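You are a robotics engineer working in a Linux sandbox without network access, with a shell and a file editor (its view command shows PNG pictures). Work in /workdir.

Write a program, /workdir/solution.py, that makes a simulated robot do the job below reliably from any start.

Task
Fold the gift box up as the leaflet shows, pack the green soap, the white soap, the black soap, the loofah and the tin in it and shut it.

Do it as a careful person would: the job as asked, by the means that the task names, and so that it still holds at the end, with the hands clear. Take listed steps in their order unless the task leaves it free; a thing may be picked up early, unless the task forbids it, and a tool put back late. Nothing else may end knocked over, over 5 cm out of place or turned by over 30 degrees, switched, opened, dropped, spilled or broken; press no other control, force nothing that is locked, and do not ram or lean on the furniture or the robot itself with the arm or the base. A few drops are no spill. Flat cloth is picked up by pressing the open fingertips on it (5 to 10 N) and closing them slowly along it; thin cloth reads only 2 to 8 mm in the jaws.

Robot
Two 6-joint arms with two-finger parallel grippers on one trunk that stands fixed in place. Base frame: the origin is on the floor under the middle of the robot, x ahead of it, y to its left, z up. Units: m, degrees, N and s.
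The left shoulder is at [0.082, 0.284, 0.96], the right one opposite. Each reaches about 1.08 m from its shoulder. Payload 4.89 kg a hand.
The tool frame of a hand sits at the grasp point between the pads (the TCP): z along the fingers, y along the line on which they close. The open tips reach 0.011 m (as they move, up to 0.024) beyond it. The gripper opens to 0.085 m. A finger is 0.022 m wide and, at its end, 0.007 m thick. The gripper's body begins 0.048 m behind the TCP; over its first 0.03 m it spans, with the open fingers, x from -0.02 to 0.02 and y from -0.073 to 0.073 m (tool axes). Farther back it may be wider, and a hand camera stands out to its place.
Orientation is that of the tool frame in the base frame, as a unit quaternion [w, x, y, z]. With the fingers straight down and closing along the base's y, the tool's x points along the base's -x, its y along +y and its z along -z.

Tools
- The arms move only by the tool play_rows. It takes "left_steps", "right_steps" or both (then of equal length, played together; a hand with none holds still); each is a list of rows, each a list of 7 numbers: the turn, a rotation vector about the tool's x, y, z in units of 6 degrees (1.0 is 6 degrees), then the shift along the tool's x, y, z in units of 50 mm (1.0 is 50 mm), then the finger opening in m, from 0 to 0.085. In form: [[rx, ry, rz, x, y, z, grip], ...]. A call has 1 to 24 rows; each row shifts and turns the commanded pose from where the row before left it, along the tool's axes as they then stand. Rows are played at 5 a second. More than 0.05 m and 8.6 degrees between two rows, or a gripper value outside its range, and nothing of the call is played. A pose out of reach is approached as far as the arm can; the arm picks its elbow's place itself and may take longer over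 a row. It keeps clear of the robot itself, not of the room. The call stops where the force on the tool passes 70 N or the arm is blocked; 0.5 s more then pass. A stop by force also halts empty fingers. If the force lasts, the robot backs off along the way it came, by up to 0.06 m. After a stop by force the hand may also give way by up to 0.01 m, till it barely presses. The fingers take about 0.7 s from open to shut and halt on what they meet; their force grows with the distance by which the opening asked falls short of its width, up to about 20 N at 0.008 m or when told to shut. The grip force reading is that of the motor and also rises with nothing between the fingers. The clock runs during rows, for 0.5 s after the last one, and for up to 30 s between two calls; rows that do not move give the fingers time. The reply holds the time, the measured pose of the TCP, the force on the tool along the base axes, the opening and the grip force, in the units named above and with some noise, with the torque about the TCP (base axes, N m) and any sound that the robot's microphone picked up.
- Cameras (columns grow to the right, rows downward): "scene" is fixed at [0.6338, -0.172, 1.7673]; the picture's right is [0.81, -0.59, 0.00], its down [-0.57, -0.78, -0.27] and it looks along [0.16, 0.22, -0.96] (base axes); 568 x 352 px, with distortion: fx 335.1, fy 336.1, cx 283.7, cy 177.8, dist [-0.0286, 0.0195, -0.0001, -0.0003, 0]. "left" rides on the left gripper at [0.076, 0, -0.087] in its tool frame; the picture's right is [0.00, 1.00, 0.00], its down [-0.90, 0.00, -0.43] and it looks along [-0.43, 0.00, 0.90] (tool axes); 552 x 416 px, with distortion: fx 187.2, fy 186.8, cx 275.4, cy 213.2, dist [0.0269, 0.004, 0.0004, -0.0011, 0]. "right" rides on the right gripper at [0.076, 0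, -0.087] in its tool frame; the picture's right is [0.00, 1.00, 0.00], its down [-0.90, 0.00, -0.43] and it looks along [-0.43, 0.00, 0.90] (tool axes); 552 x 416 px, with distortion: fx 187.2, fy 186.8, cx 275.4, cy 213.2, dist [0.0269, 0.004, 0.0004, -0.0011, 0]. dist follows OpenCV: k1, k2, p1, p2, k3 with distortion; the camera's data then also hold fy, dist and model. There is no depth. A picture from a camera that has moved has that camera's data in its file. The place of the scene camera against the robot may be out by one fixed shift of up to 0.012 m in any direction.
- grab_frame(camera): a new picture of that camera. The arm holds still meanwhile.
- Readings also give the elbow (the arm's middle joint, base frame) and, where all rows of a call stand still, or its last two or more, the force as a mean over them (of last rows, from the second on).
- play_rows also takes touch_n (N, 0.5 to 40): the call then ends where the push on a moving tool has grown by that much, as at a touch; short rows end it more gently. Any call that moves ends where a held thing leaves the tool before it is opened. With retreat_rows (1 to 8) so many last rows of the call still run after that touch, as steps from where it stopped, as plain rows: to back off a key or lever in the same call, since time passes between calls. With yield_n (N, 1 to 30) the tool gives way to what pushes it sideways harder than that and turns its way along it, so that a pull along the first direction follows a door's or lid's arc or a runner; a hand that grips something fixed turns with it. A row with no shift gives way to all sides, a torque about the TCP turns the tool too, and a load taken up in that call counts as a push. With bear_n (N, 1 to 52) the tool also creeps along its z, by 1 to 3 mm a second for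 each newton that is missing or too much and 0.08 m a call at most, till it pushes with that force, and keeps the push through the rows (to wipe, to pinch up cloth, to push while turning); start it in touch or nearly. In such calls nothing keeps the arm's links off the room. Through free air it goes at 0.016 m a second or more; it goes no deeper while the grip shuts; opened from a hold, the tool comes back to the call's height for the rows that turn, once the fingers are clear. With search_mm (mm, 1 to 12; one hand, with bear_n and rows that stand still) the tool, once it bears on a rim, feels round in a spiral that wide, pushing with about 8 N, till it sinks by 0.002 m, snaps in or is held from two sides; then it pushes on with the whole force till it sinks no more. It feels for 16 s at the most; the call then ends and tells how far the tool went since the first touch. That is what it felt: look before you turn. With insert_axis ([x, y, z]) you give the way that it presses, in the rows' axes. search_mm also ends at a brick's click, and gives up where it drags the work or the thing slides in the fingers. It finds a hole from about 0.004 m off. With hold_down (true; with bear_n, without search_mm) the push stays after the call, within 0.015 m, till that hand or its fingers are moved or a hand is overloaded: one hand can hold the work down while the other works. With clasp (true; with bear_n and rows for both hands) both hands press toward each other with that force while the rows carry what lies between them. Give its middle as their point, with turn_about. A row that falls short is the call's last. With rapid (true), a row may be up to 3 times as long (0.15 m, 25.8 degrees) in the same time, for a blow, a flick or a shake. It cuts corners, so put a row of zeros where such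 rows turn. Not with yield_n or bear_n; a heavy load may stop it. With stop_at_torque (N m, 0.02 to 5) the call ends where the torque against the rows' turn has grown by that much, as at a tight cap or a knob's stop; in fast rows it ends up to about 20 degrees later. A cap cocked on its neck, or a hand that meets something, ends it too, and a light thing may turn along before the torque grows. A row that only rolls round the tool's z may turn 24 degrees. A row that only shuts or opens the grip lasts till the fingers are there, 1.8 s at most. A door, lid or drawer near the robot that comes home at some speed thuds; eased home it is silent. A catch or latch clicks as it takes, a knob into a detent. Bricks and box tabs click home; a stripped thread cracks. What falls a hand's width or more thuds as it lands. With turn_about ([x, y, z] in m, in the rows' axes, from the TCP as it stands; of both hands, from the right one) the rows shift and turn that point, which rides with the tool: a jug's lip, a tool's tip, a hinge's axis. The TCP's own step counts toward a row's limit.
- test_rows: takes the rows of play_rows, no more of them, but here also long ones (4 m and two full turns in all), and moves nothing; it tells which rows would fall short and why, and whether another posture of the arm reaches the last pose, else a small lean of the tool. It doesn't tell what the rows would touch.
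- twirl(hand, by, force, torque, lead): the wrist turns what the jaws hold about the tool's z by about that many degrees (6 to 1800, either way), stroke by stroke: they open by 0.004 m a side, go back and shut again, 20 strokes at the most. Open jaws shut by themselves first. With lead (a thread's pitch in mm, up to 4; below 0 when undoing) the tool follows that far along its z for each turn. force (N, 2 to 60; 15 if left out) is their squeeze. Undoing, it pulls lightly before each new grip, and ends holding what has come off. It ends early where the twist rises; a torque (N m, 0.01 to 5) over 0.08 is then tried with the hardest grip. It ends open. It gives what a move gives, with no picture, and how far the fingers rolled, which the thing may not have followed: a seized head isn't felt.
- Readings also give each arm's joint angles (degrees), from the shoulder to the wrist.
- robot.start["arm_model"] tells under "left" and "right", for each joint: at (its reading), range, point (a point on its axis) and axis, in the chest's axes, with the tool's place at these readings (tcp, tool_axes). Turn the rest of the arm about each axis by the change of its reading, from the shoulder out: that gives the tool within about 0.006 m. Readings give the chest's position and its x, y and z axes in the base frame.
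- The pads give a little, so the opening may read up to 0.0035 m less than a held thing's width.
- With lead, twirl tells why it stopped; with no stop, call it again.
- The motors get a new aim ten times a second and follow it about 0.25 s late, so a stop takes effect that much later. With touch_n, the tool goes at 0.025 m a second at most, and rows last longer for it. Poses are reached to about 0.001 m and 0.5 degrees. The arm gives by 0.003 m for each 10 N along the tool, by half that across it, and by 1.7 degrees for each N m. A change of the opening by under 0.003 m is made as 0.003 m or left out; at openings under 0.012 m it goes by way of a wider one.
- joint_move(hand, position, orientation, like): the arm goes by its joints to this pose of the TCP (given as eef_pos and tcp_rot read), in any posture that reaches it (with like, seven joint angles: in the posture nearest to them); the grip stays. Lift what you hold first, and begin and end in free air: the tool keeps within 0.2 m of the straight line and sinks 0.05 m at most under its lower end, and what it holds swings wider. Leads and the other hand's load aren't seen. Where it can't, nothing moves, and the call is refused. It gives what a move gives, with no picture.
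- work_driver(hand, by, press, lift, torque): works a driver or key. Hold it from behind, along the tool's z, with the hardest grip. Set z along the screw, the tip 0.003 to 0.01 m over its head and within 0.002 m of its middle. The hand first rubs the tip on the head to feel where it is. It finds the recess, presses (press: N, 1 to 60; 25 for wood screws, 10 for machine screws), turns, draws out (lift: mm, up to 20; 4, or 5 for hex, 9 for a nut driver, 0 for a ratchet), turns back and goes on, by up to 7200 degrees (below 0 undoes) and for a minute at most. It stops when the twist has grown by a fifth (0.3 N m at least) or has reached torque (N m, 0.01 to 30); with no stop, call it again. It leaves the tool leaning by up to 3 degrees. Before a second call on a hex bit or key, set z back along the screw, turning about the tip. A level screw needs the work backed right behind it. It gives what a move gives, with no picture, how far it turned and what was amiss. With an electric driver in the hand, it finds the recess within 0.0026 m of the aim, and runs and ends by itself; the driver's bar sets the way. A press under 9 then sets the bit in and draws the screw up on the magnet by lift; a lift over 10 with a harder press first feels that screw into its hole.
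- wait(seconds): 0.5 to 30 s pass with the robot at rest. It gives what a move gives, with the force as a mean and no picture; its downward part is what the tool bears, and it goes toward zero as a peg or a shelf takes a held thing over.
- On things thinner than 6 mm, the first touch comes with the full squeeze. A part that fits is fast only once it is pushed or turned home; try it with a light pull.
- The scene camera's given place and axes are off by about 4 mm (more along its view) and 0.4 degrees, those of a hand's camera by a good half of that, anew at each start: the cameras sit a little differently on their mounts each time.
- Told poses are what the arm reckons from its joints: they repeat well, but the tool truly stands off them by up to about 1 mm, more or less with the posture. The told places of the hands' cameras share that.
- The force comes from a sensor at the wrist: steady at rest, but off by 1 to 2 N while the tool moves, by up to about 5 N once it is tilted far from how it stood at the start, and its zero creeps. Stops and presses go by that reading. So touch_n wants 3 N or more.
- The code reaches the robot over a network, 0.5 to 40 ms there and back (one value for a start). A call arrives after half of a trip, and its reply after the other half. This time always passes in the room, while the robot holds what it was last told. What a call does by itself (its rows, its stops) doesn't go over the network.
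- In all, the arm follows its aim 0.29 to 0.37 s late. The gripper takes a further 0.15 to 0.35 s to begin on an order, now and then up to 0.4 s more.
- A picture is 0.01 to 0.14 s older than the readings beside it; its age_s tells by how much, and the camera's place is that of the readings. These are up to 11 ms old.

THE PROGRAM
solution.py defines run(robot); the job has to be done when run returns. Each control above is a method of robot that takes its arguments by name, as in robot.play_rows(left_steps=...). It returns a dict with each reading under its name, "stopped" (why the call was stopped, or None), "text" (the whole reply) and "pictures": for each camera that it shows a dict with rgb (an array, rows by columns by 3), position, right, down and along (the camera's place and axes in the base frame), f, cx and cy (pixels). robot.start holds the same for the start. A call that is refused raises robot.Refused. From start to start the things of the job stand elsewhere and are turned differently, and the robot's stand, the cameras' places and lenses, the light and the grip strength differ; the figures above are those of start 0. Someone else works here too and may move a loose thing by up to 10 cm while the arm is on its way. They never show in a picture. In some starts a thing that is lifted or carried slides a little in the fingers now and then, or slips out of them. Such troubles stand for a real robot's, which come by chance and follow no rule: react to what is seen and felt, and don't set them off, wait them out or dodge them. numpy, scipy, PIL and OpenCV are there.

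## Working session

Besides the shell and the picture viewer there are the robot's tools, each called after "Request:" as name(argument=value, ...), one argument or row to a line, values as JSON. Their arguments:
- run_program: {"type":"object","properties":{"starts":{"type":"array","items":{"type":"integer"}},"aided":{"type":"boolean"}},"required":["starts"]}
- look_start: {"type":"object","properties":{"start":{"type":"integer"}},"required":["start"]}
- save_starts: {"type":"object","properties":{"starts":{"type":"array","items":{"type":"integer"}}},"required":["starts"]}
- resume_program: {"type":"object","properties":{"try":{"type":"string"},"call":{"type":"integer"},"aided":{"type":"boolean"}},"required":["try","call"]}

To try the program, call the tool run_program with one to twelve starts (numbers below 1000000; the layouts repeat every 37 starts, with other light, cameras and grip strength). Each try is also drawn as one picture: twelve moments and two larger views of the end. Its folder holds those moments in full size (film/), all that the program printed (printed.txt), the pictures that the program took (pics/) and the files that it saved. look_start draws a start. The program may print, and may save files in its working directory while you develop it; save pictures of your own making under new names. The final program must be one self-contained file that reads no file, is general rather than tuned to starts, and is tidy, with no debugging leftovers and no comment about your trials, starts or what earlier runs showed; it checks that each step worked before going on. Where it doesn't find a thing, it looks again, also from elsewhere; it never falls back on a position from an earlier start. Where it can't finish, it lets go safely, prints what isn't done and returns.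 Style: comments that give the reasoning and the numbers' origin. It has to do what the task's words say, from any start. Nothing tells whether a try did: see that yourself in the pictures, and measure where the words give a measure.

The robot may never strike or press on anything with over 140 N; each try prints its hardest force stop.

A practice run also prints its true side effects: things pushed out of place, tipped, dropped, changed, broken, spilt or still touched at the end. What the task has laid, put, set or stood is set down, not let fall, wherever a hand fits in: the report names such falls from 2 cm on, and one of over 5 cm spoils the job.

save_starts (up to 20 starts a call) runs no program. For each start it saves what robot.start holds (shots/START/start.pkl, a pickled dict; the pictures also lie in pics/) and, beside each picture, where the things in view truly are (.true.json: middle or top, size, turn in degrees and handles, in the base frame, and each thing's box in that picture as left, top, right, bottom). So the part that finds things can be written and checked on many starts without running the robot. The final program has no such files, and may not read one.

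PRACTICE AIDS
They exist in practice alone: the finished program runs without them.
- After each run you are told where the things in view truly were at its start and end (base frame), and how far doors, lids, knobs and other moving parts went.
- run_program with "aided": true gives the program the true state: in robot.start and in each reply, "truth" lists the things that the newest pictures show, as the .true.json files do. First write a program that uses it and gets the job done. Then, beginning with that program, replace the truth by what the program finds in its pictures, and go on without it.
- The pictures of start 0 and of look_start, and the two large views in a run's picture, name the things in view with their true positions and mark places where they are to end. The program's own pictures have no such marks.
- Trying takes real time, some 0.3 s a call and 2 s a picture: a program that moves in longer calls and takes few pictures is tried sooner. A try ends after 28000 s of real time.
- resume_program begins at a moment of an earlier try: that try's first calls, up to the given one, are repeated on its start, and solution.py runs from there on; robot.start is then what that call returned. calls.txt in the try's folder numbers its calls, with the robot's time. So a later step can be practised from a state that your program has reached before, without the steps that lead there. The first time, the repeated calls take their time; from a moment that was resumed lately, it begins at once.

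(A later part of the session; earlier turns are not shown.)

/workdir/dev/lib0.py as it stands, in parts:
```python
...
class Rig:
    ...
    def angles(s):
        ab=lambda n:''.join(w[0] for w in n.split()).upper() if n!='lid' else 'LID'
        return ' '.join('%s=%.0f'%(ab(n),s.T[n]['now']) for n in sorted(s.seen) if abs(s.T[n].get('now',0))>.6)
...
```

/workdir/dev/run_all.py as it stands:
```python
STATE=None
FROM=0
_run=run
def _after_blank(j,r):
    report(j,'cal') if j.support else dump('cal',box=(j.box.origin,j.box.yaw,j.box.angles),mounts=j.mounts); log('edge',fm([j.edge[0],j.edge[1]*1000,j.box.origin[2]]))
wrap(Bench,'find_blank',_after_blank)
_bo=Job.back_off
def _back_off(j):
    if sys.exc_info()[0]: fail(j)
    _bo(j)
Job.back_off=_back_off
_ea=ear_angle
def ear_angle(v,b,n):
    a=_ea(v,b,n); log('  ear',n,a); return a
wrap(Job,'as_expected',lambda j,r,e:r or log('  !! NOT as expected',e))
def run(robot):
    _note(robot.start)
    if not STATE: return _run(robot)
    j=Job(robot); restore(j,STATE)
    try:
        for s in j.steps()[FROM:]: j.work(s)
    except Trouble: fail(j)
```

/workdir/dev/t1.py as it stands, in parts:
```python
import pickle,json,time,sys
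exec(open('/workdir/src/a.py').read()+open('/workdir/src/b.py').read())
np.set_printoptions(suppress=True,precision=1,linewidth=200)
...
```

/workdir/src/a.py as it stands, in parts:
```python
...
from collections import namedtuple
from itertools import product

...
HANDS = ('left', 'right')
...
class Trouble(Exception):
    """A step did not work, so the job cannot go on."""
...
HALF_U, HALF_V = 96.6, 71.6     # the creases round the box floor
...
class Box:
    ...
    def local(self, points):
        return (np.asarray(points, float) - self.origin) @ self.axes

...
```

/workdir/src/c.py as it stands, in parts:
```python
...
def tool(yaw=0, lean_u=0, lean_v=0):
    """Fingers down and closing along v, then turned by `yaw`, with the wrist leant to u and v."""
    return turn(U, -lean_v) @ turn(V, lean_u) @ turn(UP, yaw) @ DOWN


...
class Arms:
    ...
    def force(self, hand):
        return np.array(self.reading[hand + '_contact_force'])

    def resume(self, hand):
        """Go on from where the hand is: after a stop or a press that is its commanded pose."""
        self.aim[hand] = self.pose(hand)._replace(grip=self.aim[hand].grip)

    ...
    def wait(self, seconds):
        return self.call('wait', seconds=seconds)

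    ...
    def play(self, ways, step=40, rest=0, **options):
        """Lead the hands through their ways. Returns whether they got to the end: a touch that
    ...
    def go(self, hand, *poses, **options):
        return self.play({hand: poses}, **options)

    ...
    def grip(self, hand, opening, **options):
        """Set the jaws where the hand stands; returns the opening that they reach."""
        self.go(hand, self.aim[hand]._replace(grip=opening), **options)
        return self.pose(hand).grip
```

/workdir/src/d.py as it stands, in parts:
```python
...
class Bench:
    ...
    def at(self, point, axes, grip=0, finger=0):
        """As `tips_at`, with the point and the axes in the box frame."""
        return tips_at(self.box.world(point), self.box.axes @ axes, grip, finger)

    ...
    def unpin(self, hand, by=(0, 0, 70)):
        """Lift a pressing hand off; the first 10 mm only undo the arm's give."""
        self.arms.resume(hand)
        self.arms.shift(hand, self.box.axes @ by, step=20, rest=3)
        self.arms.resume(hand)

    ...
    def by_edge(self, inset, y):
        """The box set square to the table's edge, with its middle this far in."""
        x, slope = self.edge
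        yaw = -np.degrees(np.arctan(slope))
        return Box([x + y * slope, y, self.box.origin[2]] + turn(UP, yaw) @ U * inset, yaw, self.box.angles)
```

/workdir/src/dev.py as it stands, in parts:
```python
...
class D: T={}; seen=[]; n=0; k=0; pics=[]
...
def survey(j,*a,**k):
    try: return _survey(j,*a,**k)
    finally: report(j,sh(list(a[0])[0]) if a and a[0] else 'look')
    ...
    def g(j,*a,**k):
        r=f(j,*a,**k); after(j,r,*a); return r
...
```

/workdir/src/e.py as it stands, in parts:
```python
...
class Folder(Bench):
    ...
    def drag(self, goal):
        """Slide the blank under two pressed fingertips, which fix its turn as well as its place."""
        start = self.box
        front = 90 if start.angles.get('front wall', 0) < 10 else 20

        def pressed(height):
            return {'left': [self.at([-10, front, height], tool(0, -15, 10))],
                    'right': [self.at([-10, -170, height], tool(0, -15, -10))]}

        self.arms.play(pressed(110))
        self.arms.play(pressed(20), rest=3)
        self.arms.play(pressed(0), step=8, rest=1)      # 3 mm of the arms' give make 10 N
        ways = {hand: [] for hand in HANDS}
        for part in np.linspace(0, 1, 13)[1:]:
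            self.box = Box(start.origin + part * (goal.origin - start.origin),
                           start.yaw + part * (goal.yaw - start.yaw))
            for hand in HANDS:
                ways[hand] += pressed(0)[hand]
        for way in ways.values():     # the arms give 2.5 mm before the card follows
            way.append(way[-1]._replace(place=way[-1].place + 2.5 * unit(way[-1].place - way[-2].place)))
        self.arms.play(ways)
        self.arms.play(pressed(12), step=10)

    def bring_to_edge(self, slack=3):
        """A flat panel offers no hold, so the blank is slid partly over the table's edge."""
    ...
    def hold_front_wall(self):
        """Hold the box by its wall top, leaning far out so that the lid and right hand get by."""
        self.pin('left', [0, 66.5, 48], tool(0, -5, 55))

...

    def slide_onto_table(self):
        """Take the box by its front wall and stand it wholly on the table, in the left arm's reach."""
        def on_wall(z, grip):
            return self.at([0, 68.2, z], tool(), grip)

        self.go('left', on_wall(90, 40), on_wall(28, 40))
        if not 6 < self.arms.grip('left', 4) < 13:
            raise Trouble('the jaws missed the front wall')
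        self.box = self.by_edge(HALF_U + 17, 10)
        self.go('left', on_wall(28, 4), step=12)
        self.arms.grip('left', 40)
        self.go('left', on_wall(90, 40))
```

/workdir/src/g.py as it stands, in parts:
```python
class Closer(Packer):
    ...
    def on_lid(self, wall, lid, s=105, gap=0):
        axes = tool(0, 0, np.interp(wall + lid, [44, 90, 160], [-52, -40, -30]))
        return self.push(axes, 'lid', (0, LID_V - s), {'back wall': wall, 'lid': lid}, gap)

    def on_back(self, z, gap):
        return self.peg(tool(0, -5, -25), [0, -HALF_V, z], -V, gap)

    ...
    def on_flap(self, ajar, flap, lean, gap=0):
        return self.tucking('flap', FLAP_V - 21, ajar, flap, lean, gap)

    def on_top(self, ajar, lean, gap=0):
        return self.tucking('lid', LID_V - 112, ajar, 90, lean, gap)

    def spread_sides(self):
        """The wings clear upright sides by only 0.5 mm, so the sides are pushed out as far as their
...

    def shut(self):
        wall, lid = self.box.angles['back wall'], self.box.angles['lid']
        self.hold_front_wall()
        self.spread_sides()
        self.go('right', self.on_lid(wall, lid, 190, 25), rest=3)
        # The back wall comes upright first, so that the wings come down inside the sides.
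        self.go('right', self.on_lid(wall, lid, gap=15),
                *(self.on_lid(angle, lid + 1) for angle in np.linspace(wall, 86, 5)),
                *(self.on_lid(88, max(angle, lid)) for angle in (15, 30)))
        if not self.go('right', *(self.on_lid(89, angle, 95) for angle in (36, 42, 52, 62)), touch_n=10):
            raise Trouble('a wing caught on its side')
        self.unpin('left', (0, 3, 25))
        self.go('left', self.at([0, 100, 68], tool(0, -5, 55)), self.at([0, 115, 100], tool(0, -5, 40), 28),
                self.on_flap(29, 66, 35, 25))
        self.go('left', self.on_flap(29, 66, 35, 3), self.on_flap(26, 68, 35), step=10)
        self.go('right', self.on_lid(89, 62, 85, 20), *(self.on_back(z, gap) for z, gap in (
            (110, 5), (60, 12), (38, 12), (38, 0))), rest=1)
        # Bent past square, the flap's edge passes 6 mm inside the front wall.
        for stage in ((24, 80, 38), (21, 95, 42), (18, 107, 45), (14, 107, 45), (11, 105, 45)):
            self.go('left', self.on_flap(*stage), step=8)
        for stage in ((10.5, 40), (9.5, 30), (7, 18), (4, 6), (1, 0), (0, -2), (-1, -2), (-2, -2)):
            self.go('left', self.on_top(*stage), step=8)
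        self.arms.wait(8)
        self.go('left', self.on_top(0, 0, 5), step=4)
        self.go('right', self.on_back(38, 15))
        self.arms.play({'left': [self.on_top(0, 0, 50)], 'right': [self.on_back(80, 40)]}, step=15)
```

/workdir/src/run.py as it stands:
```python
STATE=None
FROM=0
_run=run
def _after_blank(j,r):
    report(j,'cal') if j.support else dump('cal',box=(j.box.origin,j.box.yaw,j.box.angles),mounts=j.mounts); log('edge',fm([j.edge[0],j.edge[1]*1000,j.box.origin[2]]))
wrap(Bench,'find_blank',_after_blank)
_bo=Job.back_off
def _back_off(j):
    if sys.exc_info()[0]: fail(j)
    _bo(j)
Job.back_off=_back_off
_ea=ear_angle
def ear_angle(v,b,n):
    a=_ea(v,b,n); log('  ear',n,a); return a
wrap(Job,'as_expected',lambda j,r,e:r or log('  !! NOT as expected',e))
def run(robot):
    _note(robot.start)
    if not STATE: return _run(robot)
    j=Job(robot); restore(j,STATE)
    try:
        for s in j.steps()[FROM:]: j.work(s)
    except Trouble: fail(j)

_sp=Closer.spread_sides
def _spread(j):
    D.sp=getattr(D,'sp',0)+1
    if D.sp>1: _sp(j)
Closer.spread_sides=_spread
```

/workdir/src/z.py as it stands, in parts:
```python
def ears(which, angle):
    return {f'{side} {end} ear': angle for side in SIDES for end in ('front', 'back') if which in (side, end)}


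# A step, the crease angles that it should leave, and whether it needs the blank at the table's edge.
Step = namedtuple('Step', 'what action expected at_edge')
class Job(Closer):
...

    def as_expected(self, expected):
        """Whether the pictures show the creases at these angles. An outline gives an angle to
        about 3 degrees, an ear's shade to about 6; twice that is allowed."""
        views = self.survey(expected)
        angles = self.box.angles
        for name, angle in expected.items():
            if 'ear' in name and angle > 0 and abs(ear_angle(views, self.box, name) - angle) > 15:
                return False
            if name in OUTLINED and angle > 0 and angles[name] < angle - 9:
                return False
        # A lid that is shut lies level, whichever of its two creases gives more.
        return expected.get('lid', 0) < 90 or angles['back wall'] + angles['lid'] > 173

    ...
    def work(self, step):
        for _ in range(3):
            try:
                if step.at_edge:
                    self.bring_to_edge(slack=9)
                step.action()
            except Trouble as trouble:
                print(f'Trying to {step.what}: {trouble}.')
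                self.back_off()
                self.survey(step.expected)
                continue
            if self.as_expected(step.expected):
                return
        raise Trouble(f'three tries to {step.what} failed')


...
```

```bash
cd /workdir && python3 - <<'E'
def sub(f,a,b):
    s=open(f).read(); assert s.count(a)==1,(f,a); open(f,'w').write(s.replace(a,b))
s=open('src/e.py').read()
i=s.index('    def slide_onto_table')
s=s[:i]+'''    def bring_onto_table(self):
        """Take the box by its front wall and stand it wholly on the table, where the left arm
        reaches it with room to lean. Nothing is done if it stands near there already."""
        def on_wall(z, grip):
            return self.at([0, 68.2, z], tool(), grip)

        goal = self.by_edge(HALF_U + 17, 10)
        miss = self.box.local(goal.origin)
        if miss[0] < 20 and np.linalg.norm(miss) < 45 and abs(goal.yaw - self.box.yaw) < 12:
            return
        self.go('left', on_wall(90, 40), on_wall(28, 40))
        if not 6 < self.arms.grip('left', 4) < 13:
            raise Trouble('the jaws missed the front wall')
        self.box = goal
        self.go('left', on_wall(28, 4), step=12)
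        self.arms.grip('left', 40)
        self.go('left', on_wall(90, 40))
        self.survey()
'''
open('src/e.py','w').write(s)
s=open('src/g.py').read()
i=s.index('    def shut(self)')
s=s[:i]+'''    def swing_lid(self):
        wall, lid = self.box.angles['back wall'], self.box.angles['lid']
        self.hold_front_wall()
        self.spread_sides()
        self.go('right', self.on_lid(wall, lid, 190, 25), rest=3)
        # The back wall comes upright first, so that the wings come down inside the sides.
        self.go('right', self.on_lid(wall, lid, gap=15),
                *(self.on_lid(angle, lid + 1) for angle in np.linspace(wall, 86, 5)),
                *(self.on_lid(88, max(angle, lid)) for angle in (15, 30)))
        # The lid's crease takes about 2 N.
        if not self.go('right', *(self.on_lid(89, angle, 95) for angle in (36, 42, 52, 62)), touch_n=10):
            raise Trouble('a wing caught on its side')
        self.unpin('left', (0, 3, 25))

    def tuck_flap(self):
        self.go('left', self.at([0, 100, 68], tool(0, -5, 55)), self.at([0, 115, 100], tool(0, -5, 40), 28),
                self.on_flap(29, 66, 35, 25))
        self.go('left', self.on_flap(29, 66, 35, 3), self.on_flap(26, 68, 35), step=10)
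        self.go('right', self.on_lid(89, 62, 85, 20), *(self.on_back(z, gap) for z, gap in (
            (110, 5), (60, 12), (38, 12), (38, 0))), rest=1)
        # Bent past square, the flap's edge passes 6 mm inside the front wall.
        for stage in ((24, 80, 38), (21, 95, 42), (18, 107, 45), (14, 107, 45), (11, 105, 45)):
            self.go('left', self.on_flap(*stage), step=8)
        for stage in ((10.5, 40), (9.5, 30), (7, 18)):
            self.go('left', self.on_top(*stage), step=8)

    def shut(self):
        """A lid whose flap is out springs back by far more than 30 degrees; one that stands less
        ajar than that only has to be pressed."""
        if self.box.angles['back wall'] + self.box.angles['lid'] < 150:
            self.swing_lid()
            self.tuck_flap()
        else:
            self.arms.play({'left': [self.on_top(0, 0, 90)],
                            'right': [self.on_back(80, 40), self.on_back(38, 15), self.on_back(38, 0)]})
        # Aiming 2 degrees past level presses with about 10 N, held till the crease has set.
        for stage in ((4, 6), (1, 0), (0, -2), (-1, -2), (-2, -2)):
            self.go('left', self.on_top(*stage), step=8)
        self.arms.wait(8)
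        self.go('left', self.on_top(0, 0, 5), step=4)
        self.go('right', self.on_back(38, 15))
        self.arms.play({'left': [self.on_top(0, 0, 50)], 'right': [self.on_back(80, 40)]}, step=15)
'''
open('src/g.py','w').write(s)
s=open('src/z.py').read()
i=s.index("# A step, the crease"); k=s.index("    def as_expected")
s=s[:i]+'''# A step, the crease angles that it should leave, and what brings the box to where it is done.
Step = namedtuple('Step', 'what action expected prepare', defaults=[None])


class Job(Closer):
    """The leaflet's steps in their order, each checked in new pictures before the next begins."""

    def steps(self):
        to_edge, onto_table = partial(self.bring_to_edge, slack=9), self.bring_onto_table
        # Pressed on the table as its side is folded over, an ear is left bent outward.
        return [
            Step('raise the far side', self.fold_far_side, {'far side': 90, **ears('far', -30)}, to_edge),
            Step('raise the near side', self.fold_near_side, {'near side': 90, **ears('near', -30)}, to_edge),
            Step('turn the back ears in', self.fold_back_ears, ears('back', 89)),
            Step('turn the front ears in', self.fold_front_ears, ears('front', 89)),
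            Step('lock the front wall', self.fold_front_wall,
                 {'front wall': 90, 'wall top': 88, 'inner wall': 91}, to_edge),
            Step('raise the back wall', self.fold_back_wall, {'back wall': 44, 'lid': 0}, to_edge),
            Step('fold the near wing', partial(self.fold_wing, 'near'), {'near wing': 87}),
            Step('fold the far wing', partial(self.fold_wing, 'far'), {'far wing': 87, 'flap': -7}),
            Step('fold the flap', self.fold_flap, {'flap': 66}),
            Step('pack the goods', self.pack, {}, onto_table),
            Step('shut the lid', self.shut, {'back wall': 88, 'lid': 92, 'flap': 87}, onto_table)]

'''+s[k:]
open('src/z.py','w').write(s)
sub('src/z.py',"""                if step.at_edge:
                    self.bring_to_edge(slack=9)
""","""                if step.prepare:
                    step.prepare()
""")
sub('src/z.py',"""        for hand in HANDS:
            self.arms.resume(hand)
            gap""","""        # The hand that holds the box down goes last.
        for hand in sorted(HANDS, key=lambda hand: self.arms.force(hand)[2]):
            self.arms.resume(hand)
            gap""")
sub('src/a.py',"from itertools import product","from functools import partial\nfrom itertools import product")
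E
cp dev/run_all.py src/run.py; ./B
```

```text
(no output)
```

Request:
run_program(
  starts=[27,28,29,30,31,32,33,34,35,36],
  aided=true,
)

```text
start 27: the program ran to its end; ended at 678 s after 328 calls; force stops 0; side effects: none; picture: runs/068_start27/film.png
truly, at the start (base frame, m): gift box middle [0.784, -0.017, 0.741], turned -165.0 degrees; green soap middle [0.703, 0.261, 0.758], turned -85.0 degrees; gift box inside top [0.785, -0.019, 0.743], turned -165.0 degrees; white soap middle [0.791, 0.263, 0.758], turned -96.0 degrees; black soap middle [0.879, 0.265, 0.758], turned -84.0 degrees; loofah middle [0.84, 0.347, 0.758], turned -89.0 degrees; tin middle [0.74, 0.345, 0.758], turned -89.0 degrees; gift box right side middle [0.669, -0.049, 0.741], turned to 0.0 degrees (shut 90.0, open 0.0); gift box right back ear middle [0.695, -0.139, 0.741], turned to 0.0 degrees (shut 90.0, open 0.0); gift box right front ear middle [0.644, 0.045, 0.741], turned to -0.0 degrees (shut 90.0, open 0.0); goods board middle [0.79, 0.301, 0.744], turned -89.0 degrees; gift box right lid wing middle [0.729, -0.225, 0.741], turned to 0.0 degrees (shut 90.0, open 0.0); gift box back wall middle [0.809, -0.108, 0.741], turned to -0.0 degrees (shut 90.0, open 0.0); gift box front wall middle [0.759, 0.074, 0.741], turned to -0.0 degrees (shut 90.0, open 0.0); gift box wall top middle [0.753, 0.099, 0.741], turned to -0.0 degrees (shut 90.0, open 0.0)
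truly, at the end (base frame, m): gift box inside top [0.741, 0.011, 0.743], turned -180.0 degrees; gift box wall top middle [0.741, 0.081, 0.787], turned to 87.5 degrees (shut 90.0, open 0.0); gift box front wall middle [0.741, 0.085, 0.764], turned to 89.3 degrees (shut 90.0, open 0.0); gift box inner wall middle [0.741, 0.078, 0.765], turned to 91.5 degrees (shut 90.0, open 0.0); gift box lid flap middle [0.741, 0.074, 0.767], turned to 89.4 degrees (shut 90.0, open 0.0); gift box lid middle [0.741, 0.008, 0.786], turned to 90.8 degrees (shut 90.0, open 0.0); goods board middle [0.79, 0.301, 0.744], turned -89.0 degrees; gift box left side middle [0.838, 0.013, 0.764], turned to 89.1 degrees (shut 90.0, open 0.0); gift box right lid wing middle [0.648, 0.01, 0.769], turned to 87.5 degrees (shut 90.0, open 0.0); gift box right side middle [0.644, 0.013, 0.764], turned to 89.1 degrees (shut 90.0, open 0.0); gift box back wall middle [0.741, -0.059, 0.764], turned to 89.9 degrees (shut 90.0, open 0.0); gift box leaflet middle [1.137, -0.048, 0.873], turned -97.0 degrees
truly, parts that move: gift box right side turns from 90 (shut) to 0 (open) degrees: 0 at the start, 0 to 155.6 on the way, 89.1 at the end; gift box right back ear turns from 90 (shut) to 0 (open) degrees: 0 at the start, -62.1 to 153.6 on the way, 89.8 at the end; gift box right front ear turns from 90 (shut) to 0 (open) degrees: -0 at the start, -62.2 to 153.1 on the way, 89.6 at the end; gift box right lid wing turns from 90 (shut) to 0 (open) degrees: 0 at the start, -0.2 to 148.7 on the way, 87.5 at the end; gift box back wall turns from 90 (shut) to 0 (open) degrees: -0 at the start, -0 to 91 on the way, 89.9 at the end; gift box front wall turns from 90 (shut) to 0 (open) degrees: -0 at the start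, -0 to 90.6 on the way, 89.3 at the end; gift box wall top turns from 90 (shut) to 0 (open) degrees: -0 at the start, -0 to 98.8 on the way, 87.5 at the end; gift box inner wall turns from 90 (shut) to 0 (open) degrees: 0 at the start, 0 to 108.8 on the way, 91.5 at the end
The box is folded, packed and shut.

start 28: the program ran to its end; ended at 790 s after 413 calls; force stops 0; side effects: none; picture: runs/068_start28/film.png
truly, at the start (base frame, m): gift box middle [0.827, -0.002, 0.741], turned 169.0 degrees; green soap middle [0.741, 0.241, 0.758], turned -61.0 degrees; gift box inside top [0.826, -0.004, 0.743], turned 169.0 degrees; white soap middle [0.82, 0.279, 0.758], turned -72.0 degrees; black soap middle [0.9, 0.316, 0.758], turned -60.0 degrees; loofah middle [0.83, 0.375, 0.758], turned -65.0 degrees; tin middle [0.739, 0.332, 0.758], turned -65.0 degrees; gift box right back ear middle [0.692, -0.071, 0.741], turned to 0.0 degrees (shut 90.0, open 0.0); gift box right lid wing middle [0.684, -0.163, 0.741], turned to 0.0 degrees (shut 90.0, open 0.0); goods board middle [0.804, 0.313, 0.744], turned -65.0 degrees; gift box right side middle [0.71, 0.021, 0.741], turned to 0.0 degrees (shut 90.0, open 0.0); gift box lid middle [0.791, -0.182, 0.741], turned to 0.0 degrees (shut 90.0, open 0.0); gift box back wall middle [0.808, -0.095, 0.741], turned to -0.0 degrees (shut 90.0, open 0.0); gift box right front ear middle [0.729, 0.116, 0.741], turned to -0.0 degrees (shut 90.0, open 0.0); gift box lid flap middle [0.775, -0.265, 0.741], turned to 0.0 degrees (shut 90.0, open 0.0)
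truly, at the end (base frame, m): gift box inside top [0.742, 0.01, 0.743], turned -180.0 degrees; gift box wall top middle [0.742, 0.08, 0.787], turned to 89.0 degrees (shut 90.0, open 0.0); gift box front wall middle [0.742, 0.083, 0.764], turned to 89.3 degrees (shut 90.0, open 0.0); gift box inner wall middle [0.742, 0.076, 0.765], turned to 90.1 degrees (shut 90.0, open 0.0); gift box lid flap middle [0.742, 0.073, 0.766], turned to 88.7 degrees (shut 90.0, open 0.0); gift box lid middle [0.742, 0.006, 0.785], turned to 91.4 degrees (shut 90.0, open 0.0); gift box left side middle [0.839, 0.012, 0.764], turned to 89.2 degrees (shut 90.0, open 0.0); goods board middle [0.804, 0.313, 0.744], turned -65.0 degrees; gift box right lid wing middle [0.65, 0.008, 0.769], turned to 87.5 degrees (shut 90.0, open 0.0); gift box right side middle [0.645, 0.011, 0.764], turned to 89.2 degrees (shut 90.0, open 0.0); gift box back wall middle [0.743, -0.06, 0.764], turned to 89.5 degrees (shut 90.0, open 0.0); gift box leaflet middle [1.162, 0.002, 0.873], turned -89.0 degrees
truly, parts that move: gift box right back ear turns from 90 (shut) to 0 (open) degrees: 0 at the start, -53.2 to 152.2 on the way, 89.5 at the end; gift box right lid wing turns from 90 (shut) to 0 (open) degrees: 0 at the start, 0 to 148.7 on the way, 87.5 at the end; gift box right side turns from 90 (shut) to 0 (open) degrees: 0 at the start, 0 to 152.9 on the way, 89.2 at the end; gift box lid turns from 90 (shut) to 0 (open) degrees: 0 at the start, -0.1 to 91.4 on the way, 91.4 at the end; gift box back wall turns from 90 (shut) to 0 (open) degrees: -0 at the start, -0 to 91 on the way, 89.5 at the end; gift box right front ear turns from 90 (shut) to 0 (open) degrees: -0 at the start, -53.2 to 153.3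 on the way, 89.6 at the end; gift box lid flap turns from 90 (shut) to 0 (open) degrees: 0 at the start, -23.4 to 114.1 on the way, 88.7 at the end; gift box front wall turns from 90 (shut) to 0 (open) degrees: -0 at the start, -0 to 90.6 on the way, 89.3 at the end
The box is folded, packed and shut.

start 29: the program ran to its end; ended at 675 s after 322 calls; force stops 0; side effects: none; picture: runs/068_start29/film.png
truly, at the start (base frame, m): gift box middle [0.841, -0.035, 0.741], turned -178.0 degrees; green soap middle [0.759, 0.264, 0.758], turned -88.0 degrees; gift box inside top [0.841, -0.037, 0.743], turned -178.0 degrees; white soap middle [0.847, 0.261, 0.758], turned -99.0 degrees; black soap middle [0.935, 0.258, 0.758], turned -87.0 degrees; loofah middle [0.9, 0.342, 0.758], turned -92.0 degrees; tin middle [0.8, 0.345, 0.758], turned -92.0 degrees; gift box right back ear middle [0.726, -0.134, 0.741], turned to 0.0 degrees (shut 90.0, open 0.0); gift box right side middle [0.721, -0.04, 0.741], turned to 0.0 degrees (shut 90.0, open 0.0); gift box right lid wing middle [0.74, -0.225, 0.741], turned to 0.0 degrees (shut 90.0, open 0.0); gift box right front ear middle [0.717, 0.057, 0.741], turned to -0.0 degrees (shut 90.0, open 0.0); gift box back wall middle [0.845, -0.129, 0.741], turned to -0.0 degrees (shut 90.0, open 0.0); gift box lid middle [0.848, -0.218, 0.741], turned to 0.0 degrees (shut 90.0, open 0.0); gift box lid flap middle [0.852, -0.302, 0.741], turned to 0.0 degrees (shut 90.0, open 0.0); gift box front wall middle [0.836, 0.059, 0.741], turned to -0.0 degrees (shut 90.0, open 0.0)
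truly, at the end (base frame, m): gift box inside top [0.741, 0.012, 0.743], turned -180.0 degrees; gift box wall top middle [0.741, 0.083, 0.787], turned to 87.4 degrees (shut 90.0, open 0.0); gift box front wall middle [0.741, 0.086, 0.764], turned to 89.3 degrees (shut 90.0, open 0.0); gift box inner wall middle [0.741, 0.079, 0.765], turned to 91.7 degrees (shut 90.0, open 0.0); gift box lid flap middle [0.741, 0.075, 0.767], turned to 88.3 degrees (shut 90.0, open 0.0); gift box lid middle [0.741, 0.008, 0.786], turned to 91.7 degrees (shut 90.0, open 0.0); gift box left side middle [0.838, 0.015, 0.764], turned to 90.0 degrees (shut 90.0, open 0.0); gift box right lid wing middle [0.648, 0.01, 0.769], turned to 87.5 degrees (shut 90.0, open 0.0); goods board middle [0.848, 0.299, 0.744], turned -92.0 degrees; gift box right side middle [0.644, 0.013, 0.764], turned to 89.2 degrees (shut 90.0, open 0.0); gift box back wall middle [0.742, -0.058, 0.764], turned to 88.9 degrees (shut 90.0, open 0.0); gift box leaflet middle [1.154, -0.052, 0.873], turned -96.0 degrees
truly, parts that move: gift box right back ear turns from 90 (shut) to 0 (open) degrees: 0 at the start, -57.7 to 153.6 on the way, 89.7 at the end; gift box right side turns from 90 (shut) to 0 (open) degrees: 0 at the start, 0 to 154.2 on the way, 89.2 at the end; gift box right lid wing turns from 90 (shut) to 0 (open) degrees: 0 at the start, -0.1 to 147.9 on the way, 87.5 at the end; gift box right front ear turns from 90 (shut) to 0 (open) degrees: -0 at the start, -57.7 to 152.7 on the way, 89.6 at the end; gift box back wall turns from 90 (shut) to 0 (open) degrees: -0 at the start, -0 to 91 on the way, 88.9 at the end; gift box lid turns from 90 (shut) to 0 (open) degrees: 0 at the start, -0.9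 to 91.7 on the way, 91.7 at the end; gift box lid flap turns from 90 (shut) to 0 (open) degrees: 0 at the start, -21.1 to 113.9 on the way, 88.3 at the end; gift box front wall turns from 90 (shut) to 0 (open) degrees: -0 at the start, -0 to 90.6 on the way, 89.3 at the end
The box is folded, packed and shut.

start 30: the program ran to its end; ended at 680 s after 332 calls; force stops 0; side effects: none; picture: runs/068_start30/film.png
truly, at the start (base frame, m): gift box middle [0.799, -0.022, 0.741], turned -166.0 degrees; green soap middle [0.761, 0.246, 0.758], turned -91.0 degrees; gift box inside top [0.8, -0.023, 0.743], turned -166.0 degrees; white soap middle [0.849, 0.238, 0.758], turned -102.0 degrees; black soap middle [0.937, 0.231, 0.758], turned -90.0 degrees; loofah middle [0.906, 0.317, 0.758], turned -95.0 degrees; tin middle [0.806, 0.325, 0.758], turned -95.0 degrees; gift box right back ear middle [0.706, -0.141, 0.741], turned to 0.0 degrees (shut 90.0, open 0.0); gift box right side middle [0.684, -0.05, 0.741], turned to 0.0 degrees (shut 90.0, open 0.0); gift box right lid wing middle [0.738, -0.229, 0.741], turned to 0.0 degrees (shut 90.0, open 0.0); gift box back wall middle [0.822, -0.113, 0.741], turned to -0.0 degrees (shut 90.0, open 0.0); gift box right front ear middle [0.66, 0.044, 0.741], turned to -0.0 degrees (shut 90.0, open 0.0); gift box lid middle [0.843, -0.2, 0.741], turned to 0.0 degrees (shut 90.0, open 0.0); goods board middle [0.852, 0.276, 0.744], turned -95.0 degrees; gift box inner wall middle [0.764, 0.119, 0.741], turned to 0.0 degrees (shut 90.0, open 0.0); gift box lid flap middle [0.864, -0.282, 0.741], turned to 0.0 degrees (shut 90.0, open 0.0)
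truly, at the end (base frame, m): gift box inside top [0.741, 0.011, 0.743], turned 180.0 degrees; gift box wall top middle [0.741, 0.082, 0.787], turned to 87.5 degrees (shut 90.0, open 0.0); gift box front wall middle [0.741, 0.085, 0.764], turned to 89.3 degrees (shut 90.0, open 0.0); gift box inner wall middle [0.741, 0.078, 0.765], turned to 91.6 degrees (shut 90.0, open 0.0); gift box lid flap middle [0.741, 0.074, 0.767], turned to 88.8 degrees (shut 90.0, open 0.0); gift box lid middle [0.741, 0.008, 0.786], turned to 91.2 degrees (shut 90.0, open 0.0); goods board middle [0.852, 0.276, 0.744], turned -95.0 degrees; gift box left side middle [0.837, 0.013, 0.764], turned to 90.2 degrees (shut 90.0, open 0.0); gift box right lid wing middle [0.648, 0.01, 0.769], turned to 87.5 degrees (shut 90.0, open 0.0); gift box right side middle [0.644, 0.013, 0.764], turned to 89.2 degrees (shut 90.0, open 0.0); gift box back wall middle [0.741, -0.059, 0.764], turned to 89.5 degrees (shut 90.0, open 0.0); gift box leaflet middle [1.15, -0.031, 0.873], turned -101.0 degrees
truly, parts that move: gift box right back ear turns from 90 (shut) to 0 (open) degrees: 0 at the start, -58.3 to 152.6 on the way, 89.5 at the end; gift box right side turns from 90 (shut) to 0 (open) degrees: 0 at the start, 0 to 154.4 on the way, 89.2 at the end; gift box right lid wing turns from 90 (shut) to 0 (open) degrees: 0 at the start, -0.1 to 147.7 on the way, 87.5 at the end; gift box back wall turns from 90 (shut) to 0 (open) degrees: -0 at the start, -0 to 90.9 on the way, 89.5 at the end; gift box right front ear turns from 90 (shut) to 0 (open) degrees: -0 at the start, -58.4 to 153.4 on the way, 89.6 at the end; gift box lid turns from 90 (shut) to 0 (open) degrees: 0 at the start, -1.7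 to 91.2 on the way, 91.2 at the end; gift box inner wall turns from 90 (shut) to 0 (open) degrees: 0 at the start, 0 to 108.5 on the way, 91.6 at the end; gift box lid flap turns from 90 (shut) to 0 (open) degrees: 0 at the start, -22.3 to 113.6 on the way, 88.8 at the end
The box is folded, packed and shut.

start 31: the program ran to its end; ended at 714 s after 354 calls; force stops 0; side effects: none; picture: runs/068_start31/film.png
truly, at the start (base frame, m): gift box middle [0.815, -0.054, 0.741], turned 148.0 degrees; green soap middle [0.745, 0.289, 0.758], turned -101.0 degrees; gift box inside top [0.814, -0.056, 0.743], turned 148.0 degrees; white soap middle [0.83, 0.267, 0.758], turned -112.0 degrees; black soap middle [0.915, 0.245, 0.758], turned -100.0 degrees; loofah middle [0.899, 0.335, 0.758], turned -105.0 degrees; tin middle [0.803, 0.36, 0.758], turned -105.0 degrees; gift box right lid wing middle [0.624, -0.154, 0.741], turned to 0.0 degrees (shut 90.0, open 0.0); gift box right back ear middle [0.664, -0.071, 0.741], turned to 0.0 degrees (shut 90.0, open 0.0); gift box right side middle [0.714, 0.009, 0.741], turned to 0.0 degrees (shut 90.0, open 0.0); gift box lid middle [0.718, -0.21, 0.741], turned to 0.0 degrees (shut 90.0, open 0.0); gift box back wall middle [0.765, -0.134, 0.741], turned to -0.0 degrees (shut 90.0, open 0.0); gift box lid flap middle [0.673, -0.281, 0.741], turned to 0.0 degrees (shut 90.0, open 0.0); gift box right front ear middle [0.766, 0.091, 0.741], turned to -0.0 degrees (shut 90.0, open 0.0); gift box left lid wing middle [0.808, -0.27, 0.741], turned to 0.0 degrees (shut 90.0, open 0.0); gift box left back ear middle [0.866, -0.197, 0.741], turned to 0.0 degrees (shut 90.0, open 0.0)
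truly, at the end (base frame, m): gift box inside top [0.741, 0.012, 0.743], turned -180.0 degrees; gift box wall top middle [0.74, 0.083, 0.787], turned to 88.3 degrees (shut 90.0, open 0.0); gift box front wall middle [0.74, 0.086, 0.764], turned to 89.3 degrees (shut 90.0, open 0.0); gift box inner wall middle [0.74, 0.079, 0.765], turned to 90.8 degrees (shut 90.0, open 0.0); gift box lid flap middle [0.74, 0.075, 0.766], turned to 88.1 degrees (shut 90.0, open 0.0); gift box lid middle [0.741, 0.008, 0.786], turned to 91.8 degrees (shut 90.0, open 0.0); gift box left side middle [0.837, 0.014, 0.764], turned to 89.2 degrees (shut 90.0, open 0.0); gift box right lid wing middle [0.648, 0.011, 0.769], turned to 87.5 degrees (shut 90.0, open 0.0); gift box right side middle [0.644, 0.014, 0.764], turned to 89.2 degrees (shut 90.0, open 0.0); goods board middle [0.84, 0.304, 0.744], turned -105.0 degrees; gift box back wall middle [0.741, -0.058, 0.764], turned to 89.0 degrees (shut 90.0, open 0.0)
truly, parts that move: gift box right lid wing turns from 90 (shut) to 0 (open) degrees: 0 at the start, 0 to 147.6 on the way, 87.5 at the end; gift box right back ear turns from 90 (shut) to 0 (open) degrees: 0 at the start, -57.3 to 153.9 on the way, 90 at the end; gift box right side turns from 90 (shut) to 0 (open) degrees: 0 at the start, 0 to 154.1 on the way, 89.2 at the end; gift box lid turns from 90 (shut) to 0 (open) degrees: 0 at the start, -1 to 91.8 on the way, 91.8 at the end; gift box back wall turns from 90 (shut) to 0 (open) degrees: -0 at the start, -0 to 90.9 on the way, 89 at the end; gift box lid flap turns from 90 (shut) to 0 (open) degrees: 0 at the start, -22.7 to 113.8 on the way, 88.1 at the end; gift box right front ear turns from 90 (shut) to 0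 (open) degrees: -0 at the start, -57.4 to 154.1 on the way, 89.6 at the end; gift box left lid wing turns from 90 (shut) to 0 (open) degrees: 0 at the start, -0.2 to 147.9 on the way, 87.5 at the end
The box is folded, packed and shut.

start 32: the program ran to its end; ended at 698 s after 337 calls; force stops 0; side effects: none; picture: runs/068_start32/film.png
truly, at the start (base frame, m): gift box middle [0.81, -0.064, 0.741], turned 175.0 degrees; green soap middle [0.763, 0.27, 0.758], turned -91.0 degrees; gift box inside top [0.809, -0.066, 0.743], turned 175.0 degrees; white soap middle [0.851, 0.263, 0.758], turned -102.0 degrees; black soap middle [0.938, 0.255, 0.758], turned -90.0 degrees; loofah middle [0.908, 0.341, 0.758], turned -95.0 degrees; tin middle [0.808, 0.35, 0.758], turned -95.0 degrees; gift box right back ear middle [0.684, -0.148, 0.741], turned to 0.0 degrees (shut 90.0, open 0.0); gift box right side middle [0.691, -0.055, 0.741], turned to 0.0 degrees (shut 90.0, open 0.0); gift box right lid wing middle [0.686, -0.241, 0.741], turned to 0.0 degrees (shut 90.0, open 0.0); gift box right front ear middle [0.699, 0.042, 0.741], turned to -0.0 degrees (shut 90.0, open 0.0); gift box back wall middle [0.802, -0.158, 0.741], turned to -0.0 degrees (shut 90.0, open 0.0); gift box lid middle [0.795, -0.247, 0.741], turned to 0.0 degrees (shut 90.0, open 0.0); gift box front wall middle [0.817, 0.03, 0.741], turned to -0.0 degrees (shut 90.0, open 0.0); gift box wall top middle [0.819, 0.056, 0.741], turned to -0.0 degrees (shut 90.0, open 0.0); gift box inner wall middle [0.821, 0.081, 0.741], turned to 0.0 degrees (shut 90.0, open 0.0)
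truly, at the end (base frame, m): gift box inside top [0.74, 0.01, 0.743], turned 180.0 degrees; gift box wall top middle [0.741, 0.08, 0.787], turned to 86.9 degrees (shut 90.0, open 0.0); gift box front wall middle [0.741, 0.083, 0.764], turned to 89.3 degrees (shut 90.0, open 0.0); gift box lid flap middle [0.741, 0.073, 0.767], turned to 89.7 degrees (shut 90.0, open 0.0); gift box inner wall middle [0.741, 0.076, 0.765], turned to 92.2 degrees (shut 90.0, open 0.0); gift box lid middle [0.74, 0.007, 0.786], turned to 90.5 degrees (shut 90.0, open 0.0); gift box left side middle [0.837, 0.011, 0.764], turned to 90.0 degrees (shut 90.0, open 0.0); gift box right lid wing middle [0.648, 0.01, 0.769], turned to 87.5 degrees (shut 90.0, open 0.0); gift box right side middle [0.644, 0.012, 0.764], turned to 89.1 degrees (shut 90.0, open 0.0); goods board middle [0.854, 0.301, 0.744], turned -95.0 degrees; gift box back wall middle [0.74, -0.06, 0.764], turned to 90.2 degrees (shut 90.0, open 0.0); gift box leaflet middle [1.142, -0.071, 0.873], turned -89.0 degrees
truly, parts that move: gift box right back ear turns from 90 (shut) to 0 (open) degrees: 0 at the start, -49.4 to 152.4 on the way, 89.7 at the end; gift box right side turns from 90 (shut) to 0 (open) degrees: 0 at the start, 0 to 151.8 on the way, 89.1 at the end; gift box right lid wing turns from 90 (shut) to 0 (open) degrees: 0 at the start, -0.1 to 148.6 on the way, 87.5 at the end; gift box right front ear turns from 90 (shut) to 0 (open) degrees: -0 at the start, -49.4 to 153.1 on the way, 89.6 at the end; gift box back wall turns from 90 (shut) to 0 (open) degrees: -0 at the start, -0 to 91 on the way, 90.2 at the end; gift box lid turns from 90 (shut) to 0 (open) degrees: 0 at the start, -0.5 to 90.5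 on the way, 90.5 at the end; gift box front wall turns from 90 (shut) to 0 (open) degrees: -0 at the start, -0 to 90.6 on the way, 89.3 at the end; gift box wall top turns from 90 (shut) to 0 (open) degrees: -0 at the start, -0 to 98.4 on the way, 86.9 at the end
The box is folded, packed and shut.

start 33: the program ran to its end; ended at 768 s after 374 calls; force stops 0; side effects: none; picture: runs/068_start33/film.png
truly, at the start (base frame, m): gift box middle [0.797, -0.054, 0.741], turned 150.0 degrees; green soap middle [0.725, 0.26, 0.758], turned -98.0 degrees; gift box inside top [0.796, -0.056, 0.743], turned 150.0 degrees; white soap middle [0.811, 0.243, 0.758], turned -109.0 degrees; black soap middle [0.897, 0.225, 0.758], turned -97.0 degrees; loofah middle [0.877, 0.314, 0.758], turned -102.0 degrees; tin middle [0.779, 0.334, 0.758], turned -102.0 degrees; gift box right lid wing middle [0.609, -0.159, 0.741], turned to 0.0 degrees (shut 90.0, open 0.0); gift box right back ear middle [0.647, -0.075, 0.741], turned to 0.0 degrees (shut 90.0, open 0.0); gift box lid middle [0.704, -0.212, 0.741], turned to -0.0 degrees (shut 90.0, open 0.0); gift box lid flap middle [0.662, -0.285, 0.741], turned to 0.0 degrees (shut 90.0, open 0.0); gift box back wall middle [0.75, -0.136, 0.741], turned to -0.0 degrees (shut 90.0, open 0.0); gift box right side middle [0.695, 0.006, 0.741], turned to 0.0 degrees (shut 90.0, open 0.0); gift box left lid wing middle [0.797, -0.27, 0.741], turned to 0.0 degrees (shut 90.0, open 0.0)
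truly, at the end (base frame, m): gift box inside top [0.741, 0.01, 0.743], turned 179.0 degrees; gift box wall top middle [0.742, 0.08, 0.786], turned to 91.1 degrees (shut 90.0, open 0.0); gift box front wall middle [0.742, 0.083, 0.764], turned to 89.3 degrees (shut 90.0, open 0.0); gift box inner wall middle [0.742, 0.076, 0.764], turned to 88.0 degrees (shut 90.0, open 0.0); gift box lid flap middle [0.742, 0.072, 0.766], turned to 87.2 degrees (shut 90.0, open 0.0); gift box lid middle [0.741, 0.005, 0.785], turned to 92.6 degrees (shut 90.0, open 0.0); goods board middle [0.819, 0.28, 0.744], turned -102.0 degrees; gift box left side middle [0.838, 0.01, 0.764], turned to 89.5 degrees (shut 90.0, open 0.0); gift box right lid wing middle [0.648, 0.009, 0.769], turned to 87.5 degrees (shut 90.0, open 0.0); gift box right side middle [0.644, 0.013, 0.764], turned to 89.3 degrees (shut 90.0, open 0.0); gift box back wall middle [0.74, -0.061, 0.764], turned to 88.3 degrees (shut 90.0, open 0.0)
truly, parts that move: gift box right lid wing turns from 90 (shut) to 0 (open) degrees: 0 at the start, 0 to 147.4 on the way, 87.5 at the end; gift box right back ear turns from 90 (shut) to 0 (open) degrees: 0 at the start, -55.9 to 153 on the way, 89.5 at the end; gift box lid turns from 90 (shut) to 0 (open) degrees: -0 at the start, -1 to 92.6 on the way, 92.6 at the end; gift box lid flap turns from 90 (shut) to 0 (open) degrees: 0 at the start, -21.9 to 113.9 on the way, 87.2 at the end; gift box back wall turns from 90 (shut) to 0 (open) degrees: -0 at the start, -0 to 90.9 on the way, 88.3 at the end; gift box right side turns from 90 (shut) to 0 (open) degrees: 0 at the start, 0 to 153.7 on the way, 89.3 at the end; gift box left lid wing turns from 90 (shut) to 0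 (open) degrees: 0 at the start, 0 to 147.8 on the way, 87.6 at the end; gift box right front ear turns from 90 (shut) to 0 (open) degrees: -0 at the start, -56 to 169 on the way, 89.6 at the end
The box is folded, packed and shut.

start 34: the program ran to its end; ended at 688 s after 335 calls; force stops 0; side effects: none; picture: runs/068_start34/film.png
truly, at the start (base frame, m): gift box middle [0.796, -0.059, 0.741], turned 173.0 degrees; green soap middle [0.703, 0.268, 0.758], turned -82.0 degrees; gift box inside top [0.796, -0.061, 0.743], turned 173.0 degrees; white soap middle [0.791, 0.274, 0.758], turned -93.0 degrees; black soap middle [0.878, 0.28, 0.758], turned -81.0 degrees; loofah middle [0.835, 0.36, 0.758], turned -86.0 degrees; tin middle [0.735, 0.353, 0.758], turned -86.0 degrees; gift box right side middle [0.678, -0.045, 0.741], turned to 0.0 degrees (shut 90.0, open 0.0); gift box right back ear middle [0.667, -0.138, 0.741], turned to 0.0 degrees (shut 90.0, open 0.0); gift box right front ear middle [0.689, 0.051, 0.741], turned to -0.0 degrees (shut 90.0, open 0.0); gift box right lid wing middle [0.667, -0.231, 0.741], turned to 0.0 degrees (shut 90.0, open 0.0); gift box back wall middle [0.785, -0.153, 0.741], turned to -0.0 degrees (shut 90.0, open 0.0); gift box front wall middle [0.807, 0.035, 0.741], turned to -0.0 degrees (shut 90.0, open 0.0); goods board middle [0.788, 0.312, 0.744], turned -86.0 degrees; gift box wall top middle [0.81, 0.06, 0.741], turned to -0.0 degrees (shut 90.0, open 0.0); gift box lid middle [0.775, -0.241, 0.741], turned to 0.0 degrees (shut 90.0, open 0.0)
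truly, at the end (base frame, m): gift box inside top [0.74, 0.013, 0.743], turned -180.0 degrees; gift box wall top middle [0.74, 0.083, 0.787], turned to 86.1 degrees (shut 90.0, open 0.0); gift box front wall middle [0.74, 0.086, 0.764], turned to 89.3 degrees (shut 90.0, open 0.0); gift box inner wall middle [0.74, 0.079, 0.765], turned to 93.0 degrees (shut 90.0, open 0.0); gift box lid flap middle [0.74, 0.076, 0.767], turned to 88.4 degrees (shut 90.0, open 0.0); gift box lid middle [0.74, 0.009, 0.786], turned to 91.6 degrees (shut 90.0, open 0.0); goods board middle [0.788, 0.312, 0.744], turned -86.0 degrees; gift box left side middle [0.837, 0.015, 0.764], turned to 89.2 degrees (shut 90.0, open 0.0); gift box right lid wing middle [0.648, 0.011, 0.769], turned to 87.5 degrees (shut 90.0, open 0.0); gift box right side middle [0.643, 0.014, 0.764], turned to 89.2 degrees (shut 90.0, open 0.0); gift box back wall middle [0.741, -0.057, 0.764], turned to 89.1 degrees (shut 90.0, open 0.0); gift box leaflet middle [1.15, -0.05, 0.873], turned -108.0 degrees
truly, parts that move: gift box right side turns from 90 (shut) to 0 (open) degrees: 0 at the start, 0 to 153.6 on the way, 89.2 at the end; gift box right back ear turns from 90 (shut) to 0 (open) degrees: 0 at the start, -55.6 to 152.1 on the way, 89.5 at the end; gift box right front ear turns from 90 (shut) to 0 (open) degrees: -0 at the start, -55.7 to 153.5 on the way, 89.6 at the end; gift box right lid wing turns from 90 (shut) to 0 (open) degrees: 0 at the start, -0.2 to 148 on the way, 87.5 at the end; gift box back wall turns from 90 (shut) to 0 (open) degrees: -0 at the start, -0 to 90.9 on the way, 89.1 at the end; gift box front wall turns from 90 (shut) to 0 (open) degrees: -0 at the start, -0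 to 90.6 on the way, 89.3 at the end; gift box wall top turns from 90 (shut) to 0 (open) degrees: -0 at the start, -0 to 98.5 on the way, 86.1 at the end; gift box lid turns from 90 (shut) to 0 (open) degrees: 0 at the start, -0.6 to 91.6 on the way, 91.6 at the end
The box is folded, packed and shut.

start 35: the program ran to its end; ended at 658 s after 321 calls; force stops 0; side effects: none; picture: runs/068_start35/film.png
truly, at the start (base frame, m): gift box middle [0.826, -0.019, 0.741], turned -177.0 degrees; green soap middle [0.722, 0.229, 0.758], turned -74.0 degrees; gift box inside top [0.826, -0.021, 0.743], turned -177.0 degrees; white soap middle [0.808, 0.246, 0.758], turned -85.0 degrees; black soap middle [0.894, 0.264, 0.758], turned -73.0 degrees; loofah middle [0.84, 0.338, 0.758], turned -78.0 degrees; tin middle [0.742, 0.318, 0.758], turned -78.0 degrees; gift box right back ear middle [0.712, -0.12, 0.741], turned to 0.0 degrees (shut 90.0, open 0.0); gift box right side middle [0.707, -0.026, 0.741], turned to 0.0 degrees (shut 90.0, open 0.0); gift box right front ear middle [0.701, 0.071, 0.741], turned to -0.0 degrees (shut 90.0, open 0.0); gift box right lid wing middle [0.727, -0.211, 0.741], turned to 0.0 degrees (shut 90.0, open 0.0); gift box back wall middle [0.831, -0.113, 0.741], turned to -0.0 degrees (shut 90.0, open 0.0); gift box lid middle [0.836, -0.202, 0.741], turned to 0.0 degrees (shut 90.0, open 0.0); gift box front wall middle [0.82, 0.075, 0.741], turned to -0.0 degrees (shut 90.0, open 0.0); gift box wall top middle [0.819, 0.101, 0.741], turned to -0.0 degrees (shut 90.0, open 0.0)
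truly, at the end (base frame, m): gift box inside top [0.743, 0.014, 0.743], turned 180.0 degrees; gift box wall top middle [0.743, 0.085, 0.787], turned to 87.5 degrees (shut 90.0, open 0.0); gift box front wall middle [0.743, 0.088, 0.764], turned to 89.3 degrees (shut 90.0, open 0.0); gift box inner wall middle [0.743, 0.081, 0.765], turned to 91.6 degrees (shut 90.0, open 0.0); gift box lid flap middle [0.743, 0.077, 0.766], turned to 88.3 degrees (shut 90.0, open 0.0); gift box lid middle [0.743, 0.011, 0.785], turned to 91.7 degrees (shut 90.0, open 0.0); goods board middle [0.801, 0.283, 0.744], turned -78.0 degrees; gift box left side middle [0.839, 0.016, 0.764], turned to 90.4 degrees (shut 90.0, open 0.0); gift box right lid wing middle [0.65, 0.013, 0.768], turned to 87.5 degrees (shut 90.0, open 0.0); gift box right side middle [0.646, 0.016, 0.764], turned to 89.2 degrees (shut 90.0, open 0.0); gift box back wall middle [0.742, -0.056, 0.764], turned to 89.3 degrees (shut 90.0, open 0.0)
truly, parts that move: gift box right back ear turns from 90 (shut) to 0 (open) degrees: 0 at the start, -62 to 153 on the way, 89.5 at the end; gift box right side turns from 90 (shut) to 0 (open) degrees: 0 at the start, 0 to 155.5 on the way, 89.2 at the end; gift box right front ear turns from 90 (shut) to 0 (open) degrees: -0 at the start, -62 to 151.4 on the way, 89.6 at the end; gift box right lid wing turns from 90 (shut) to 0 (open) degrees: 0 at the start, 0 to 148.5 on the way, 87.5 at the end; gift box back wall turns from 90 (shut) to 0 (open) degrees: -0 at the start, -0 to 91 on the way, 89.3 at the end; gift box lid turns from 90 (shut) to 0 (open) degrees: 0 at the start, -0.6 to 91.7 on the way, 91.7 at the end; gift box front wall turns from 90 (shut) to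 0 (open) degrees: -0 at the start, -0 to 90.5 on the way, 89.3 at the end; gift box wall top turns from 90 (shut) to 0 (open) degrees: -0 at the start, -0 to 98.6 on the way, 87.5 at the end
The box is folded, packed and shut.

start 36: the program ran to its end; ended at 649 s after 321 calls; force stops 0; side effects: none; picture: runs/068_start36/film.png
truly, at the start (base frame, m): gift box middle [0.812, -0.025, 0.741], turned 178.0 degrees; green soap middle [0.737, 0.238, 0.758], turned -86.0 degrees; gift box inside top [0.811, -0.027, 0.743], turned 178.0 degrees; white soap middle [0.825, 0.237, 0.758], turned -97.0 degrees; black soap middle [0.913, 0.236, 0.758], turned -85.0 degrees; loofah middle [0.875, 0.32, 0.758], turned -90.0 degrees; tin middle [0.775, 0.32, 0.758], turned -90.0 degrees; gift box right back ear middle [0.689, -0.114, 0.741], turned to 0.0 degrees (shut 90.0, open 0.0); gift box right side middle [0.692, -0.02, 0.741], turned to 0.0 degrees (shut 90.0, open 0.0); goods board middle [0.825, 0.275, 0.744], turned -90.0 degrees; gift box right lid wing middle [0.695, -0.206, 0.741], turned to 0.0 degrees (shut 90.0, open 0.0); gift box right front ear middle [0.697, 0.077, 0.741], turned to -0.0 degrees (shut 90.0, open 0.0); gift box back wall middle [0.808, -0.119, 0.741], turned to -0.0 degrees (shut 90.0, open 0.0); gift box lid middle [0.804, -0.208, 0.741], turned to 0.0 degrees (shut 90.0, open 0.0); gift box inner wall middle [0.818, 0.121, 0.741], turned to 0.0 degrees (shut 90.0, open 0.0); gift box front wall middle [0.815, 0.069, 0.741], turned to -0.0 degrees (shut 90.0, open 0.0)
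truly, at the end (base frame, m): gift box inside top [0.741, 0.014, 0.743], turned -180.0 degrees; gift box wall top middle [0.741, 0.084, 0.787], turned to 86.3 degrees (shut 90.0, open 0.0); gift box front wall middle [0.741, 0.087, 0.764], turned to 89.3 degrees (shut 90.0, open 0.0); gift box inner wall middle [0.741, 0.08, 0.765], turned to 92.7 degrees (shut 90.0, open 0.0); gift box lid flap middle [0.741, 0.076, 0.766], turned to 87.2 degrees (shut 90.0, open 0.0); gift box lid middle [0.741, 0.009, 0.785], turned to 92.6 degrees (shut 90.0, open 0.0); goods board middle [0.825, 0.275, 0.744], turned -90.0 degrees; gift box left side middle [0.838, 0.016, 0.764], turned to 89.2 degrees (shut 90.0, open 0.0); gift box right lid wing middle [0.649, 0.011, 0.768], turned to 87.5 degrees (shut 90.0, open 0.0); gift box right side middle [0.645, 0.015, 0.764], turned to 89.2 degrees (shut 90.0, open 0.0); gift box back wall middle [0.742, -0.057, 0.764], turned to 88.4 degrees (shut 90.0, open 0.0)
truly, parts that move: gift box right back ear turns from 90 (shut) to 0 (open) degrees: 0 at the start, -57.2 to 151.6 on the way, 89.4 at the end; gift box right side turns from 90 (shut) to 0 (open) degrees: 0 at the start, 0 to 154.1 on the way, 89.2 at the end; gift box right lid wing turns from 90 (shut) to 0 (open) degrees: 0 at the start, -0.3 to 147.9 on the way, 87.5 at the end; gift box right front ear turns from 90 (shut) to 0 (open) degrees: -0 at the start, -57.3 to 151.8 on the way, 89.6 at the end; gift box back wall turns from 90 (shut) to 0 (open) degrees: -0 at the start, -0 to 90.9 on the way, 88.4 at the end; gift box lid turns from 90 (shut) to 0 (open) degrees: 0 at the start, -0.5 to 92.6 on the way, 92.6 at the end; gift box inner wall turns from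 90 (shut) to 0 (open) degrees: 0 at the start, 0 to 108.1 on the way, 92.7 at the end; gift box front wall turns from 90 (shut) to 0 (open) degrees: -0 at the start, -0 to 90.6 on the way, 89.3 at the end
The box is folded, packed and shut.
```

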